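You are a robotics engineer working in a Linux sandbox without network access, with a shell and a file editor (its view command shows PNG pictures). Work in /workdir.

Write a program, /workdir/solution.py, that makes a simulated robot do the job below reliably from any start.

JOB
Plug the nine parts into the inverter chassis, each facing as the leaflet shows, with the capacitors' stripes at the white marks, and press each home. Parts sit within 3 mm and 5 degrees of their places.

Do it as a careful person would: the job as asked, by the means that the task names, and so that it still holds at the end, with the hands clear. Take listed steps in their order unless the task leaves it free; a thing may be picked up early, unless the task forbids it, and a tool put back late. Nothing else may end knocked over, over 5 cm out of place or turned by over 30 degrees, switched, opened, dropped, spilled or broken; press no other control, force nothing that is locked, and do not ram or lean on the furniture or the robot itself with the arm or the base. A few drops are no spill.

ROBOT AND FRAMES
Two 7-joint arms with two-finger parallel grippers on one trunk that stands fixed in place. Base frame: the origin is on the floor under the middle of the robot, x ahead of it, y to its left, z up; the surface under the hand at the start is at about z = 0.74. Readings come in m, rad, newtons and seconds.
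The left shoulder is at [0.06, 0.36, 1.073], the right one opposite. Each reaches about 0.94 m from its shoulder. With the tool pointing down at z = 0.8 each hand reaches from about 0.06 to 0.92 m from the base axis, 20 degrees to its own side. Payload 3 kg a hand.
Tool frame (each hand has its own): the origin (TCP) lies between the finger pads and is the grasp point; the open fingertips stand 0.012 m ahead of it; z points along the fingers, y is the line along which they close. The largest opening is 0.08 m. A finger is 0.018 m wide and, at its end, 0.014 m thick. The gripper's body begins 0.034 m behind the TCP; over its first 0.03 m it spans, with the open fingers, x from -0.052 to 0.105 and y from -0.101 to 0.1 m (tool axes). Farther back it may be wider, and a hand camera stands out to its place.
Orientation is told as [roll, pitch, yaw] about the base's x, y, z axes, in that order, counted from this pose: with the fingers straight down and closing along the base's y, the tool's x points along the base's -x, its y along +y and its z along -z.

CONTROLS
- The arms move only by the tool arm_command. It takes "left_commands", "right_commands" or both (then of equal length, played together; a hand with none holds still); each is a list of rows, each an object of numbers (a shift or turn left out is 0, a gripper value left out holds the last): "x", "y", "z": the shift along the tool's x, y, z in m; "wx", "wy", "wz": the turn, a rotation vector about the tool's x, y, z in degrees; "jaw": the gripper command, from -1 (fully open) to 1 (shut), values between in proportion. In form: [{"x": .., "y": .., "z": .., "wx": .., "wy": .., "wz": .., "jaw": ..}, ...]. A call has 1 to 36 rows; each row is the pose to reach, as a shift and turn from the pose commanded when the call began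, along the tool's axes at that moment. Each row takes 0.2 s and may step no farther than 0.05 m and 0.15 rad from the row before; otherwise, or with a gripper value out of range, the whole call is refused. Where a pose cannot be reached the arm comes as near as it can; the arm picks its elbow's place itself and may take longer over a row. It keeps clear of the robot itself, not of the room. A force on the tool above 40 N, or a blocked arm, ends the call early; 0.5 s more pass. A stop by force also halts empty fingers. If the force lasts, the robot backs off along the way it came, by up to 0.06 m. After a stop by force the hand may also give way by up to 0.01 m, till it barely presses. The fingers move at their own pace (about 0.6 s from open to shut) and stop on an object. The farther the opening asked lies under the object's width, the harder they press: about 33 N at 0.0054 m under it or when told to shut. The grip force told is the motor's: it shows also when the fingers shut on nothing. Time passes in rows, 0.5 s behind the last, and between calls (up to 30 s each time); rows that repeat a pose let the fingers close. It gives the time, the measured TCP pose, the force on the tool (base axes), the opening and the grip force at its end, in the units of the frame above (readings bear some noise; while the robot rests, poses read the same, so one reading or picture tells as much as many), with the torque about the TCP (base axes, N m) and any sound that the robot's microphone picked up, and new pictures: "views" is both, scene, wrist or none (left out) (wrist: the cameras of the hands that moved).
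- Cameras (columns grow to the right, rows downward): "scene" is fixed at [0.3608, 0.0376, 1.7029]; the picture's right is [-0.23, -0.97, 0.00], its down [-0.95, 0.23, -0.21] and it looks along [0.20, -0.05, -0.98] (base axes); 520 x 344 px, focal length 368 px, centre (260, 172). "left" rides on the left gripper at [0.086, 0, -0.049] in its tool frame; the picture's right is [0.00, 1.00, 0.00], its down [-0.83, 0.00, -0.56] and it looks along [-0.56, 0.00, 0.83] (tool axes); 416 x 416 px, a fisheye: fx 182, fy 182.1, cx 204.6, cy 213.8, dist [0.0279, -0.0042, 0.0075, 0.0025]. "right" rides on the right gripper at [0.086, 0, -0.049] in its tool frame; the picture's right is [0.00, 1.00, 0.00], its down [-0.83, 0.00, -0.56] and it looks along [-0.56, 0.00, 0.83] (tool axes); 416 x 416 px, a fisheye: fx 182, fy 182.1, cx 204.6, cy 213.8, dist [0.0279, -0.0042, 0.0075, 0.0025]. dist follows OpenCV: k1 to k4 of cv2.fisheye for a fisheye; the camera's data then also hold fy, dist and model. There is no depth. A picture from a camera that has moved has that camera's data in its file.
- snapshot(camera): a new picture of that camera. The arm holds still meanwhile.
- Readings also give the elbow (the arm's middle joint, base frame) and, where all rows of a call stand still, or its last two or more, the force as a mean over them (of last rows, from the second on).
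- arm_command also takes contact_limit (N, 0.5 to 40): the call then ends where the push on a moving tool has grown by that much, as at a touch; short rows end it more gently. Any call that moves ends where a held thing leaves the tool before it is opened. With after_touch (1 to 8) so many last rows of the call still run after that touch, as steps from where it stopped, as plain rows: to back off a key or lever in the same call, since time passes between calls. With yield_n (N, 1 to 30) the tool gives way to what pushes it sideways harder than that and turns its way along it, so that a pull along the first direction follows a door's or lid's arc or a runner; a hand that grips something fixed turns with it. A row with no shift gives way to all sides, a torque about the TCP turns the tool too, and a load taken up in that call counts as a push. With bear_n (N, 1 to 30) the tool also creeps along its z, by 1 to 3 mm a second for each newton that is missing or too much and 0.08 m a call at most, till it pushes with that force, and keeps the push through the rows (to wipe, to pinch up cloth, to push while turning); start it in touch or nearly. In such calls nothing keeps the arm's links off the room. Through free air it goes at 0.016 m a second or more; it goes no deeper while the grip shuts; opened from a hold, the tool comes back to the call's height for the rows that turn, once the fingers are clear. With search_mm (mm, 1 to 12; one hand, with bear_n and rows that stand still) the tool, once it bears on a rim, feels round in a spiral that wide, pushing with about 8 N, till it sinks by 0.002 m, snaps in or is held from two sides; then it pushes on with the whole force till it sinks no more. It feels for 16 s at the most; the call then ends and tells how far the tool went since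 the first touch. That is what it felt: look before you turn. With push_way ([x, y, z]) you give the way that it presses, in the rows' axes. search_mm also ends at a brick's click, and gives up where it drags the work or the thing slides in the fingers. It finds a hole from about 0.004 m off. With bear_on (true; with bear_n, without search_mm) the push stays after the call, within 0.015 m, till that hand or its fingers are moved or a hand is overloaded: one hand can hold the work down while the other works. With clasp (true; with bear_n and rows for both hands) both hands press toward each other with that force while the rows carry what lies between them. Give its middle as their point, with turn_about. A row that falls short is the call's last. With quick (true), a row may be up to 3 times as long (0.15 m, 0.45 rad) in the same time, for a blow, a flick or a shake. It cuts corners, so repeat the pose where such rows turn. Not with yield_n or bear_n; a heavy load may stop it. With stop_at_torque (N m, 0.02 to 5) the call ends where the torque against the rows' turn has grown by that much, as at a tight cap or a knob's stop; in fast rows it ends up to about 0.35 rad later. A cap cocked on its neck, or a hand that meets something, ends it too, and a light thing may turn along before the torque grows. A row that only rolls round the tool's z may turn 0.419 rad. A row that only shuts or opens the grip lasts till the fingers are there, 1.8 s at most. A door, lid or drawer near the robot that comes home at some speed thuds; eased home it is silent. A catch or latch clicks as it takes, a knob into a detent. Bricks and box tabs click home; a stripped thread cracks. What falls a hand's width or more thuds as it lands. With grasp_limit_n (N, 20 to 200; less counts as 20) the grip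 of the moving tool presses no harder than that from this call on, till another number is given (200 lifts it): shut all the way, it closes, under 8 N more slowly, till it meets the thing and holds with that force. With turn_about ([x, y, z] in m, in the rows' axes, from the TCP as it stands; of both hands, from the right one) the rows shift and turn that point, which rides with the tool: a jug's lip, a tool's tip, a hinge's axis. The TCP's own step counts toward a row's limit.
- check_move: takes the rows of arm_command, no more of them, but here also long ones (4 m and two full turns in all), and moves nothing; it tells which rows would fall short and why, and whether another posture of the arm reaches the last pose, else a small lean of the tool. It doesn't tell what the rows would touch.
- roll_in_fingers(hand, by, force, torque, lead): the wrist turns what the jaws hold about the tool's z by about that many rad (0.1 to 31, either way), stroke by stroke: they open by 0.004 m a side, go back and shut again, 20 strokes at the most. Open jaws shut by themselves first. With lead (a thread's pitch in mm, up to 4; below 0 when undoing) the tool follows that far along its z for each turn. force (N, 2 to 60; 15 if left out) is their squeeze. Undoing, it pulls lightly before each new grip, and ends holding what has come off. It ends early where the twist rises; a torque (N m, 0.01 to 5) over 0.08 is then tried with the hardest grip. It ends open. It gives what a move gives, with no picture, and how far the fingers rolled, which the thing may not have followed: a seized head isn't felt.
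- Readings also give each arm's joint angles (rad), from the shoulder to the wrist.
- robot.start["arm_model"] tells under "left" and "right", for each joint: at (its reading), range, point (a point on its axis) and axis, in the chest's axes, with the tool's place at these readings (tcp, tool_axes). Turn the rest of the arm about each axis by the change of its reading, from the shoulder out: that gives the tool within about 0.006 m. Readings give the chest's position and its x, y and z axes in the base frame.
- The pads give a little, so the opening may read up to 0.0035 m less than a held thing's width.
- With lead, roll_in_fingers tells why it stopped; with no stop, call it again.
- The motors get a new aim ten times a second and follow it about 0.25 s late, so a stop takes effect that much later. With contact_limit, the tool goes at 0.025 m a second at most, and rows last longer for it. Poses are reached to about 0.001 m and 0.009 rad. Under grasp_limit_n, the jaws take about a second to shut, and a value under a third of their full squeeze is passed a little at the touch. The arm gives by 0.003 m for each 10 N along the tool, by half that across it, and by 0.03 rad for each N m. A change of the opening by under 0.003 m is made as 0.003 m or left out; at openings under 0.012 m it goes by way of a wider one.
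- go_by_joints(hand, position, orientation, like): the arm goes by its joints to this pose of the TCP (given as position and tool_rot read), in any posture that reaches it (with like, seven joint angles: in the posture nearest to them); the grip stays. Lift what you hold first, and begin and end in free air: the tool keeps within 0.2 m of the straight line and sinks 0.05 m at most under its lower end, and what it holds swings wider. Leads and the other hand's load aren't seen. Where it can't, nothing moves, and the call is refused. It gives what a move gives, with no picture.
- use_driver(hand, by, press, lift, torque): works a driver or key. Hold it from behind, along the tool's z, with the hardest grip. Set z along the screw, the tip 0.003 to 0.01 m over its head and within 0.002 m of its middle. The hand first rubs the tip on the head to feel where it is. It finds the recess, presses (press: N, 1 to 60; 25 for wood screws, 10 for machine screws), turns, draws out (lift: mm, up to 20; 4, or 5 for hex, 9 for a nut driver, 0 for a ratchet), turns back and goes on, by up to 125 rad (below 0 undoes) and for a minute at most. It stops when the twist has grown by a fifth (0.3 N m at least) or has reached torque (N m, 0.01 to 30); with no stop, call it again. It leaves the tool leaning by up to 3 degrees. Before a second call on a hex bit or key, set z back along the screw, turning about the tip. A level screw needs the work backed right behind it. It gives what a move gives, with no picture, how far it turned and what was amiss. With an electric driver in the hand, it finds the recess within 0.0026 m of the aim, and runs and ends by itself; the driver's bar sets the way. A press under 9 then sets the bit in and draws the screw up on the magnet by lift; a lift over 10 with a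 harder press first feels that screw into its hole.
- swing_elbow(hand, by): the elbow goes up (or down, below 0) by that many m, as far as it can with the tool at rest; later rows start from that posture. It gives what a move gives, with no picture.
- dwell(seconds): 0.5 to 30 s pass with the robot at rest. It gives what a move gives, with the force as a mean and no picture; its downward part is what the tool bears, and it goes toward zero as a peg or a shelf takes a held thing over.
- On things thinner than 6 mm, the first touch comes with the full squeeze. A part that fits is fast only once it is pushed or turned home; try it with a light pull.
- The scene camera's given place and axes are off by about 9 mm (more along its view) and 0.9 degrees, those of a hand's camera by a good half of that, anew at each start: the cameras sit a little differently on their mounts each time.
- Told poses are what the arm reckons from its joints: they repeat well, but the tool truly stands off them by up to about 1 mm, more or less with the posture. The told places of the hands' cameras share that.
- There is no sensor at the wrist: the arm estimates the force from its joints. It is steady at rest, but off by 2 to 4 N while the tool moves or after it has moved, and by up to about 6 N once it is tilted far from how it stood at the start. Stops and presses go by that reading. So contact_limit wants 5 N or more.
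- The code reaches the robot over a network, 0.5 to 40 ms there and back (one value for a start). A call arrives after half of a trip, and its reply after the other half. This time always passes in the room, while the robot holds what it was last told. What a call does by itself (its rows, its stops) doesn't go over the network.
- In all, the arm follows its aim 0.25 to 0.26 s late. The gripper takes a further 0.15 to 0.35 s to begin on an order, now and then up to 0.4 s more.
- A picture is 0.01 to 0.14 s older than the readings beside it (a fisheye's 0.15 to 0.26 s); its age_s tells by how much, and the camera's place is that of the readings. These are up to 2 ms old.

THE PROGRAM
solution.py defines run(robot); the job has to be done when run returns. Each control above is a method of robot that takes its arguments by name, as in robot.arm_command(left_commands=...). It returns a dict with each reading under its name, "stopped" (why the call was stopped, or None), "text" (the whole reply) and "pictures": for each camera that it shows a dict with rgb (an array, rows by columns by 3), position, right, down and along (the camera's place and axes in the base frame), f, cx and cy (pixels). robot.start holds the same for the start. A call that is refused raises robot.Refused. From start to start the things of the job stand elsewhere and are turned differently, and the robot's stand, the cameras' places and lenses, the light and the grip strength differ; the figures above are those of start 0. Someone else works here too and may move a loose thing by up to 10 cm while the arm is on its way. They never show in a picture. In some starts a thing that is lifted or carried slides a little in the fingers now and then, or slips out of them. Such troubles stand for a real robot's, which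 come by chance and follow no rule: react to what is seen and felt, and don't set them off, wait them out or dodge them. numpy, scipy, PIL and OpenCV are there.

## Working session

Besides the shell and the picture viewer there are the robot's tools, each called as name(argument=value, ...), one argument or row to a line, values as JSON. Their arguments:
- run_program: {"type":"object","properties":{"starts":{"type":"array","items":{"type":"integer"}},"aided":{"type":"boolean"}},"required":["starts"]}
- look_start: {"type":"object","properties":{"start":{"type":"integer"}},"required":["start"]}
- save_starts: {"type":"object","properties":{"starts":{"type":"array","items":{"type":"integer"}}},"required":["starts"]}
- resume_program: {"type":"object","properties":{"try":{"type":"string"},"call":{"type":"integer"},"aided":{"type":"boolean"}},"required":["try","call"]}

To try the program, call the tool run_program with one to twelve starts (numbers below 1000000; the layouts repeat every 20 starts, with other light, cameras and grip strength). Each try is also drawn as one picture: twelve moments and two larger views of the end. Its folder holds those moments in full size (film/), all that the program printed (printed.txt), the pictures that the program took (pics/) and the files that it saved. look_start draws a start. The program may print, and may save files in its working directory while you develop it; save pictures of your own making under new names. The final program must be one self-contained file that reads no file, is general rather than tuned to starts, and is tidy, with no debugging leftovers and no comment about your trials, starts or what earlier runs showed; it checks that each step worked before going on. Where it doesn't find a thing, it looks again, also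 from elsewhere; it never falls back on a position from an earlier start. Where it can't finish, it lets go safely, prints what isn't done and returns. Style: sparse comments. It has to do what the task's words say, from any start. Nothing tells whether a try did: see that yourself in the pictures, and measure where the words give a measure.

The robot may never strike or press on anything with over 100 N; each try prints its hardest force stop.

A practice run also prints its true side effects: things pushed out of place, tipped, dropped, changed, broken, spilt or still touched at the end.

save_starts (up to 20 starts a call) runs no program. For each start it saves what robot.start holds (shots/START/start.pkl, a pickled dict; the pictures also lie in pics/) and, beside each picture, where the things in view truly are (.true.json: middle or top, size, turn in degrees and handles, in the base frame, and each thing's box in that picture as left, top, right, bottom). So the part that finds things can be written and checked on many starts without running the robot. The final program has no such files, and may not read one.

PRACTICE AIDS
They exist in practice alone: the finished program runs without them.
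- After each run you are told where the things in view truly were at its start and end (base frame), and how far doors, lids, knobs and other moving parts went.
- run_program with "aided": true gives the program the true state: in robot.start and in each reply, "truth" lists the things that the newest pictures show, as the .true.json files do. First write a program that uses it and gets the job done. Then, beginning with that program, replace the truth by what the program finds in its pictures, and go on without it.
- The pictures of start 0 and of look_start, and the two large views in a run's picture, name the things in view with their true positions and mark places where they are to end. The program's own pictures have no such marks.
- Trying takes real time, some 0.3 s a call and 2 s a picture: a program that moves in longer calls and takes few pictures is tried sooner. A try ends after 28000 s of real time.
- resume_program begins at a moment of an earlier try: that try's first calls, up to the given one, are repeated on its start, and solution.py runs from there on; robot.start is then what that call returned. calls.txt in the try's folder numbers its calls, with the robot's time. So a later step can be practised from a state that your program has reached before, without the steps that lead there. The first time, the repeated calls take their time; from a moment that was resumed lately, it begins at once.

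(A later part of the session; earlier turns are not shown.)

View /workdir/v/a.png

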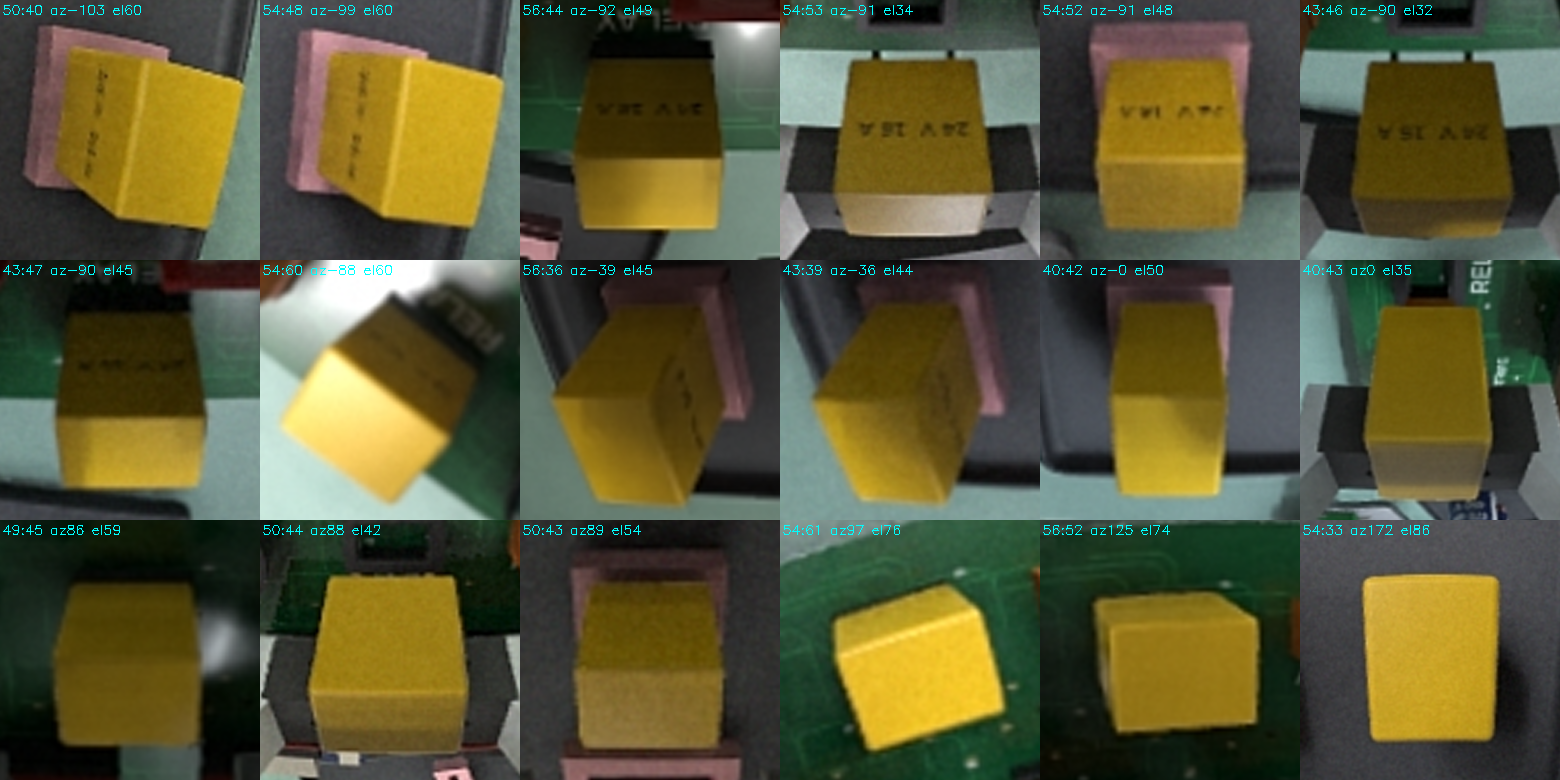

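View /workdir/v/b.png

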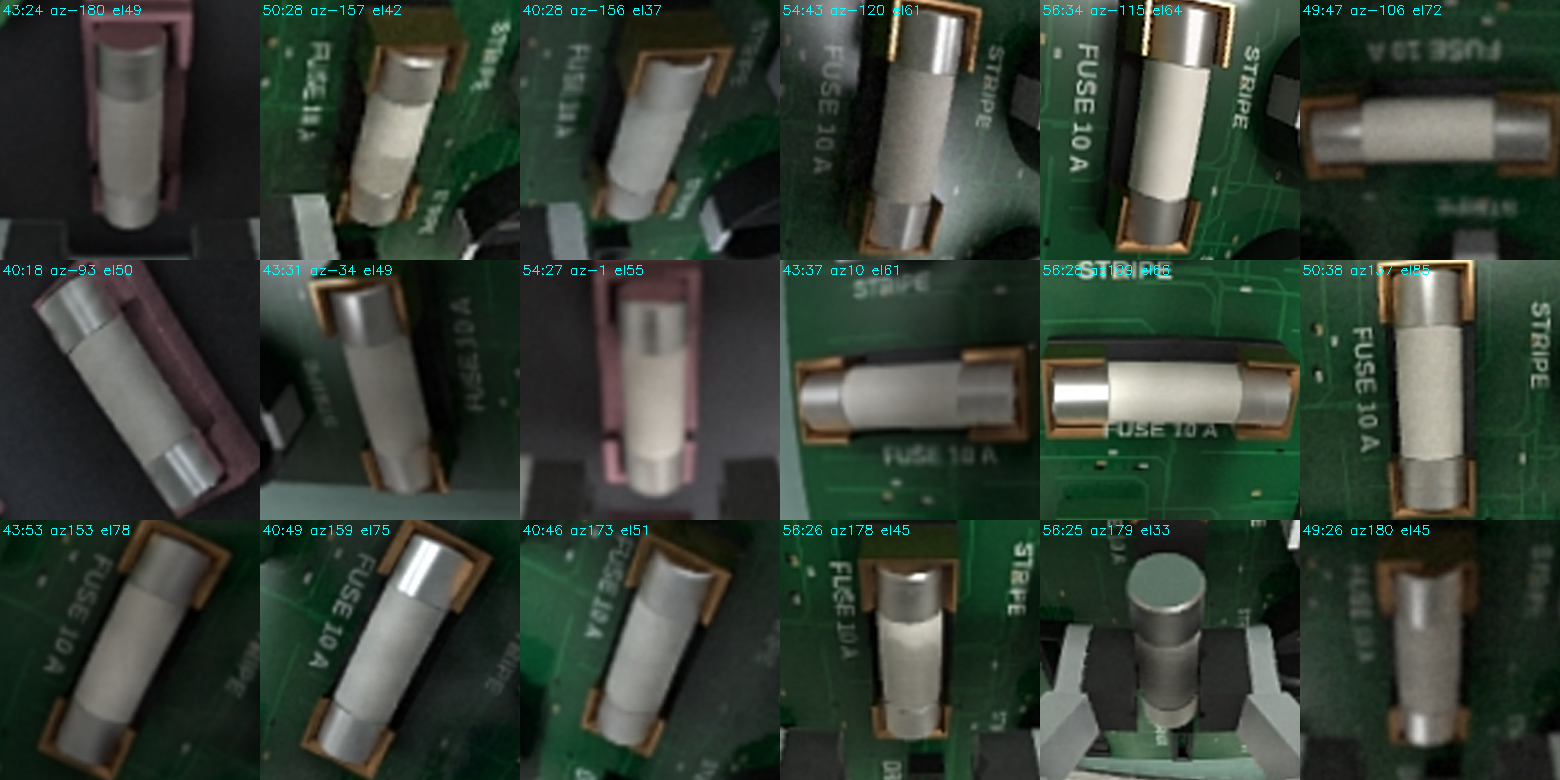

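```bash
cd /workdir && wc -l src/*.py && cat build.sh && cat src/a_geom.py src/b_models.py
```

```text
  197 src/a_geom.py
  136 src/b_models.py
  289 src/c_vision.py
  300 src/d_scene.py
  191 src/e_arm.py
  185 src/f_plan.py
  190 src/g_hands.py
  172 src/h_job.py
   68 src/z_dev.py
 1728 total
#!/bin/bash
# build.sh dev|final
cd /workdir
if [ "$1" = dev ]; then cat src/[a-z]_*.py > solution.py
else cat src/[a-y]_*.py | grep -v '# DEV$' > solution.py; fi
python3 -m py_compile solution.py && wc -l solution.py
"""Plugs the nine parts into the inverter chassis, in the leaflet's order."""
import functools
import itertools

import cv2
import numpy as np
from scipy import ndimage
from scipy.spatial import ConvexHull
from scipy.spatial.transform import Rotation

MM = 0.001
UP = np.array([0.0, 0.0, 1.0])


# ---------------------------------------------------------------- geometry

def turn(vector):
    return Rotation.from_rotvec(vector).as_matrix()


def turn_vector(matrix):
    return Rotation.from_matrix(matrix).as_rotvec()


def about(axis, degrees):
    return turn(np.radians(degrees) * np.eye(3)["xyz".index(axis)])


def unit(v):
    return v / (np.linalg.norm(v, axis=-1, keepdims=True) + 1e-12)


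def aligning(a, b):
    """The shortest turn that takes direction a to direction b."""
    axis = np.cross(a, b)
    if np.linalg.norm(axis) < 1e-6:
        axis = np.cross(a, np.eye(3)[np.argmin(abs(a))])
    return turn(unit(axis) * np.arccos(np.clip(a @ b, -1, 1)))


class Pose:
    def __init__(self, p=(0, 0, 0), R=None):
        self.p = np.array(p, float)
        self.R = np.eye(3) if R is None else np.array(R, float)

    def __matmul__(self, other):
        return Pose(self(other.p), self.R @ other.R)

    def __call__(self, points):
        return np.asarray(points) @ self.R.T + self.p

    def local(self, points):
        return (np.asarray(points) - self.p) @ self.R

    def inverse(self):
        return Pose(-self.p @ self.R, self.R.T)

    def shifted(self, by):
        return Pose(self.p + by, self.R)

    def nudged(self, twist):
        return self @ Pose(twist[:3], turn(twist[3:]))

    def twist_to(self, other):
        return np.r_[self.local(other.p), turn_vector(self.R.T @ other.R)]

    def is_near(self, other, distance, degrees):
        twist = self.twist_to(other)
        return np.linalg.norm(twist[:3]) < distance and np.linalg.norm(twist[3:]) < np.radians(degrees)

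    @property
    def yaw(self):
        return np.degrees(np.arctan2(self.R[1, 0], self.R[0, 0]))

    @property
    def tilt(self):
        return np.degrees(np.arccos(np.clip(self.R[2, 2], -1, 1)))


def flat(x, y, z, yaw=0.0):
    return Pose((x, y, z), about("z", yaw))


class Prism:
    """A convex outline (mm, anticlockwise) drawn out along an axis."""

    def __init__(self, outline, low, high, colour, axis="z"):
        outline = np.array(outline, float)
        n = len(outline)
        order = {"z": [0, 1, 2], "x": [2, 0, 1], "y": [1, 2, 0]}[axis]
        side = unit(np.roll(outline, -1, 0) - outline)
        corners = np.r_[np.c_[outline, np.full(n, low)], np.c_[outline, np.full(n, high)]]
        normals = np.r_[np.c_[side[:, 1], -side[:, 0], np.zeros(n)], [-UP, UP]]
        self.corners, self.normals, self.colour = corners[:, order] * MM, normals[:, order], colour
        self.offsets = (self.corners @ self.normals.T).max(0)
        self.centre = self.corners.mean(0)
        self.radius = np.linalg.norm(self.corners - self.centre, axis=1).max()
        i = np.arange(n)
        j = (i + 1) % n
        self.edges = np.r_[np.c_[i, j, i, np.full(n, n)], np.c_[i + n, j + n, i, np.full(n, n + 1)],
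                           np.c_[j, j + n, i, j]]

    def distance(self, points):
        return (points @ self.normals.T - self.offsets).max(-1)

    def skin(self, step):
        """Points on the faces, with the normal and the area that each stands for."""
        points, normals, areas = [], [], []
        for normal, offset in zip(self.normals, self.offsets):
            face = self.corners[abs(self.corners @ normal - offset) < 1e-7]
            u = unit(face[1] - face[0])
            axes = np.array([u, np.cross(normal, u)])
            low, span = (face @ axes.T).min(0), np.ptp(face @ axes.T, axis=0)
            count = np.maximum(1, np.round(span / step)).astype(int)
            cells = (np.indices(count).reshape(2, -1).T + 0.5) / count * span + low
            cells = cells @ axes + normal * offset
            cells = cells[self.distance(cells) < 1e-7]
            points.append(cells)
            normals.append(np.tile(normal, (len(cells), 1)))
            areas.append(np.full(len(cells), np.prod(span / count)))
        return np.concatenate(points), np.concatenate(normals), np.concatenate(areas)


def box(x0, x1, y0, y1, z0, z1, colour):
    return [Prism([(x0, y0), (x1, y0), (x1, y1), (x0, y1)], z0, z1, colour)]


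def block(x, y, length, width, z0, z1, colour):
    return box(x - length / 2, x + length / 2, y - width / 2, y + width / 2, z0, z1, colour)


def circle(x, y, radius, sides):
    a = (np.arange(sides) + 0.5) * 2 * np.pi / sides
    return np.c_[x + radius * np.cos(a), y + radius * np.sin(a)]


def disc(x, y, radius, low, high, colour, axis="z", sides=24):
    return [Prism(circle(x, y, radius, sides), low, high, colour, axis)]


def walls(outer, inner, z0, z1, colour):
    return [Prism([inner[i - 1], outer[i - 1], outer[i], inner[i]], z0, z1, colour) for i in range(len(outer))]


def frame(x, y, outer, inner, z0, z1, colour):
    signs = np.array([(-1, -1), (1, -1), (1, 1), (-1, 1)]) / 2
    return walls((x, y) + signs * outer, (x, y) + signs * inner, z0, z1, colour)


class Shape:
    def __init__(self, prisms):
        self.prisms = prisms
        self.corners = np.concatenate([p.corners for p in prisms])
        self.centres = np.array([p.centre for p in prisms])
        self.radii = np.array([p.radius for p in prisms])
        self.centre = (self.corners.min(0) + self.corners.max(0)) / 2
        self.radius = np.linalg.norm(self.corners - self.centre, axis=1).max()
        self.ends = np.concatenate([p.corners[p.edges[:, :2]] for p in prisms])
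        self.sides = np.concatenate([p.normals[p.edges[:, 2:]] for p in prisms])
        self.skins = {}

    def distance(self, points):
        return np.min([p.distance(points) for p in self.prisms], axis=0)

    def skin(self, step):
        """Outer surface as points, normals, areas and colours."""
        if step not in self.skins:
            parts = [p.skin(step) + (p.colour,) for p in self.prisms]
            points, normals, areas = (np.concatenate([s[k] for s in parts]) for k in range(3))
            colours = np.concatenate([np.full(len(s[0]), s[3]) for s in parts])
            bare = self.distance(points + normals * 2e-5) > 0
            self.skins[step] = points[bare], normals[bare], areas[bare], colours[bare]
        return self.skins[step]


def cast(bodies, origin, rays):
    """First hits of rays on (shape, pose) bodies: depth, body, colour and normal."""
    count = len(rays)
    depth, which = np.full(count, 9.0), np.full(count, -1)
    colour, normal = np.zeros(count, int), np.zeros((count, 3))
    for k, (shape, pose) in enumerate(bodies):
        o, d = pose.local(origin), rays @ pose.R
        to = shape.centres - o
        along = to @ d.T
        reach = ((to ** 2).sum(1) - shape.radii ** 2)[:, None]
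        near = (reach < 0) | ((along > 0) & (along ** 2 > reach))
        for i in np.flatnonzero(near.any(1)):
            prism, some = shape.prisms[i], np.flatnonzero(near[i])
            slope = d[some] @ prism.normals.T + 1e-15
            t = (prism.offsets - prism.normals @ o) / slope
            entries = np.where(slope < 0, t, -9.0)
            enter = entries.max(1)
            hit = (enter > 0) & (enter < np.where(slope > 0, t, 9.0).min(1)) & (enter < depth[some])
            some = some[hit]
            depth[some], which[some], colour[some] = enter[hit], k, prism.colour
            normal[some] = prism.normals[entries[hit].argmax(1)] @ pose.R.T
    return depth, which, colour, normal


# ---------------------------------------------------------------- the things and the hand (sizes in mm)

HAND, TABLE, TRAY, PINK, BOARD, BLACK, WHITE, METAL, COPPER, GREEN, ORANGE, YELLOW, BLUE, RED = range(14)
# Each colour in full light, then the range of its saturation and of its brightness in shade and glare.
PALETTE, SATURATIONS, LIGHTS = np.split(np.array([
    (150, 150, 145, 0.02, 0.10, 50, 230), (150, 178, 160, 0.10, 0.145, 55, 205), (62, 62, 62, -0.02, 0.02, 26, 105),
    (210, 155, 155, 0.20, 0.35, 42, 220), (30, 90, 50, 0.12, 0.85, 32, 170), (55, 55, 53, 0.00, 0.08, 8, 90),
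    (225, 222, 208, 0.02, 0.12, 85, 290), (170, 168, 158, -0.04, 0.12, 70, 290), (190, 130, 70, 0.30, 0.85, 15, 170),
    (75, 165, 95, 0.38, 0.90, 28, 170), (195, 102, 36, 0.70, 1.35, 30, 180), (205, 163, 24, 0.70, 1.10, 45, 180),
    (40, 60, 110, 0.20, 0.75, 25, 130), (120, 22, 18, 0.70, 1.55, 20, 90)]), [3, 5], axis=1)
TABLE_TOP = 0.74
BOARD_TOP = TABLE_TOP + 40.7 * MM


def clips(x, y, outer, inner, gap, z0, z1, colour):
    prisms = []
    for k in (-1, 1):
        prisms += block(x + k * (outer[0] + inner[0]) / 4, y, (outer[0] - inner[0]) / 2, outer[1], z0, z1, colour)
        for j in (-1, 1):
            prisms += block(x + k * (inner[0] + gap) / 4, y + j * (outer[1] + inner[1]) / 4,
                            (inner[0] - gap) / 2, (outer[1] - inner[1]) / 2, z0, z1, colour)
    return prisms


def capacitor_socket(x, y):
    return (walls(circle(x, y, 21.3, 24), circle(x, y, 18.1, 24), 0, 15, BLACK)
            + frame(x, y, (21, 31), (3.2, 14), 0, 6, BLACK) + box(x - 5.1, x + 5.1, y - 21.7, y - 18.8, 2, 15.3, WHITE))


def tray(nests):
    return Shape(block(0, 0, 179, 199, 0, 5, TRAY) + frame(0, 0, (180, 200), (175.6, 195.6), 0, 11, TRAY) + nests)


CHASSIS = Shape(
    block(0, 0, 230, 150, -1.6, 0, BOARD) + block(0, 0, 226, 146, -40.7, -1.6, METAL)
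    + frame(34, 48, (30, 22), (20.6, 12.6), 0, 8, BLACK) + frame(-8, -50, (38.7, 13.7), (32.5, 7), 0, 8, BLACK)
    + frame(8, -2, (42.7, 11), (36.5, 4.8), 0, 8, BLACK) + frame(74, -2, (42.7, 11), (36.5, 4.8), 0, 8, BLACK)
    + frame(88, 48, (35.4, 15), (29.4, 8.6), 0, 9, ORANGE) + frame(-88, -52, (25.2, 14.8), (19.2, 8.6), 0, 9, GREEN)
    + capacitor_socket(-82, 46) + capacitor_socket(-24, 46)
    + block(-72, -6, 56, 19.6, 0, 4.6, BLACK) + clips(-72, -6, (56, 19.6), (51.6, 15.2), 30, 4.6, 15, COPPER)
    + sum((block(56 + 14 * k, -50, 10, 15, 0, 4, BLACK) for k in range(4)), []))
MODULE_TRAY = tray(
    frame(-40, 60, (37.5, 29), (22, 14), 5, 14.7, PINK) + frame(40, 60, (45.6, 25), (30, 10), 5, 14.7, PINK)
    + frame(-40, 0, (53, 21.5), (37, 6), 5, 14.7, PINK) + frame(40, 0, (53, 21.5), (37, 6), 5, 14.7, PINK)
    + frame(0, -60, (49.3, 24), (33.3, 8.3), 5, 14.7, PINK))
CAPACITOR_TRAY = tray(
    frame(-38, 50, (19.3, 29.3), (3.5, 15), 5, 12, PINK) + frame(38, 50, (19.3, 29.3), (3.5, 15), 5, 12, PINK)
    + frame(-42, -45, (35.7, 25.9), (19.4, 8.8), 5, 15, PINK)
    + block(30, -46, 58.5, 22.5, 5, 13.2, PINK) + clips(30, -46, (58.5, 22.5), (54, 15), 31.2, 13.2, 18, PINK))
BENCH = Shape(block(0, 0, 4000, 4000, -10, 0, TABLE)), flat(0.5, 0, TABLE_TOP)


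class Kind:
    """A sort of part. A pinch is a pair of faces: azimuth, x, y, width, length, lower and upper edge."""

    def __init__(self, prisms, colour, pinches):
        self.shape, self.colour, self.pinches = Shape(prisms), colour, pinches
        points, _, areas, _ = self.shape.skin(3 * MM)
        middle = np.average(points, axis=0, weights=areas)
        planes = ConvexHull(self.shape.corners).equations
        normals, heights = planes[:, :3], -planes[:, :3] @ middle - planes[:, 3]
        self.rests, self.steady = [], []
        for down in normals[np.argsort(normals[:, 2])]:
            if any(-rest[2] @ down > 0.995 for rest in self.rests):
                continue
            rest = aligning(-down, UP)
            plumbs = np.r_[[-UP], np.c_[circle(0, 0, 0.1, 8), -np.ones(8)]] @ rest
            holds = normals[(plumbs @ normals.T / heights).argmax(1)] @ down > 0.999
            if holds[0] or down[2] < -0.999:
                self.rests.append(rest)
            if holds.all():
                self.steady.append(rest)


def terminal_block(poles, length, plug, colour):
    prisms = block(0, 0, length, 15.7, 8.3, 28.3, colour) + block(0, 0, plug, 8.2, 0, 8.3, colour)
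    for x in (np.arange(poles) - (poles - 1) / 2) * 10.2:
        prisms += disc(x, 0, 3.2, 28.3, 28.4, METAL, sides=10) + box(x - 3, x + 3, -7.95, -7.85, 13, 21, BLACK)
    return Kind(prisms, colour, [(90, 0, 0, 16, length, 8, 28), (0, 0, 0, length, 16, 8, 28)])


def stripe(radius, half_angle, z0, z1):
    a = np.radians(np.linspace(-half_angle, half_angle, 5) - 90)
    return [Prism(radius * np.c_[np.cos(a), np.sin(a)], z0, z1, WHITE)]


FUSE = Kind(disc(0, 0, 7, -13.8, 13.8, WHITE, "x", 16) + disc(0, 0, 7, 13.8, 25.5, METAL, "x", 16)
            + disc(0, 0, 7, -25.5, -13.8, METAL, "x", 16), WHITE, [(90, 0, 0, 13.2, 26, -4.5, 0.5)])
GREEN_BLOCK = terminal_block(2, 22, 18.8, GREEN)
ORANGE_BLOCK = terminal_block(3, 32.2, 29, ORANGE)
MODULE = Kind(block(0, 0, 56, 32, 12.7, 14.4, BLUE) + block(0, 0, 32, 6.7, 0, 7, BLACK)
              + block(0, 0, 40, 13.5, 7, 12.7, BLACK) + box(-16.8, 8.6, -10.7, 10.7, 14.4, 25, METAL)
              + box(17.9, 25.8, -6.9, 6.9, 14.4, 20.4, WHITE), BLUE,
              [(90, -4, 0, 21.8, 25, 14.5, 25), (0, 0, 0, 56, 32, 10, 16), (90, 0, 0, 32, 56, 10, 16)])
CARD = Kind(box(-21.8, 21.8, 3.3, 4.9, 13.3, 47.2, RED) + block(0, 0, 36, 4.4, 0, 7.4, BLACK)
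            + block(0, 0, 43.8, 9.8, 7.4, 13.3, BLACK) + box(-18.8, 2.8, -6, 3.3, 31.6, 45, BLACK)
            + box(6.6, 17.5, -0.8, 3.3, 34.6, 42.2, WHITE) + box(-3.7, 8.8, 2, 3.3, 18.9, 22.2, BLACK), RED,
            [(90, -8, -0.55, 10.9, 21.6, 31.6, 45), (0, 0, 4.1, 43.7, 6, 13, 47), (0, 0, 0, 43.7, 9.8, 7, 14)])
RELAY = Kind(block(0, 0, 28.4, 21.4, 7.4, 40.7, YELLOW) + block(-9, 0, 2, 12, 0, 7.4, YELLOW)
             + block(9, 0, 2, 12, 0, 7.4, YELLOW), YELLOW,
             [(90, 0, 0, 21.6, 28.5, 8, 41), (0, 0, 0, 28.5, 21.6, 8, 41)])
CAPACITOR = Kind(disc(0, 0, 17.3, 5, 49.8, BLUE) + disc(0, 0, 12.1, 49.8, 50.2, METAL)
                 + block(0, -5, 2.5, 2.5, 0, 5, METAL) + block(0, 5, 2.5, 2.5, 0, 5, METAL)
                 + stripe(17.55, 24.4, 12.1, 47.8) + box(-5.6, 5.6, -16.4, -12.5, 49.8, 50.3, WHITE), BLUE,
                 [(azimuth, 0, 0, 34.6, 8, 5, 50) for azimuth in range(0, 180, 15)])

# In the leaflet's order: name, kind, tray, place in the tray, place on the chassis.
LEAFLET = [
    ("fuse", FUSE, CAPACITOR_TRAY, (30, -46, 19.7), (-72, -6, 11.7)),
    ("green terminal block", GREEN_BLOCK, CAPACITOR_TRAY, (-42, -45, 7), (-88, -52, 0.7)),
    ("orange terminal block", ORANGE_BLOCK, MODULE_TRAY, (40, 60, 7), (88, 48, 0.7)),
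    ("control module", MODULE, MODULE_TRAY, (0, -60, 7), (-8, -50, 0.7)),
    ("first driver card", CARD, MODULE_TRAY, (-40, 0, 7), (8, -2, 0.7)),
    ("second driver card", CARD, MODULE_TRAY, (40, 0, 7), (74, -2, 0.7)),
    ("relay", RELAY, MODULE_TRAY, (-40, 60, 7), (34, 48, 0.7)),
    ("first capacitor", CAPACITOR, CAPACITOR_TRAY, (38, 50, 7), (-82, 46, 0.7)),
    ("second capacitor", CAPACITOR, CAPACITOR_TRAY, (-38, 50, 7), (-24, 46, 0.7))]


def fingers(opening, extra=0.0):
    prisms = []
    for k in (1, -1):
        for half, outline in ((9, [(0, -6), (13.5, -6), (13.5, 12), (0, 12)]),
                              (10.5, [(9, -36), (26, -36), (26, -27), (13.5, -6), (4, -6)])):
            outline = np.array(outline, float)
            outline += np.sign(outline - outline.mean(0)) * extra + (opening / MM / 2, 0)
            prisms.append(Prism((outline * (k, 1))[::k], -half - extra, half + extra, HAND, "x"))
    return prisms


PALM = block(0, 0, 60, 210, -100, -32, HAND)
HOUSING = Shape([Prism([(-115, -31), (-34, -20), (-34, 20), (-115, 31)], -103, 103, HAND, "y"),
                 Prism([(-100, 25), (-88, 25), (-46, 84), (-46, 98), (-68, 112), (-86, 92)], -14, 14, HAND, "y")]
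                + box(-54, -20, -17, 17, -80, -44, HAND) + disc(0, 0, 48, -200, -110, HAND, sides=8))
```

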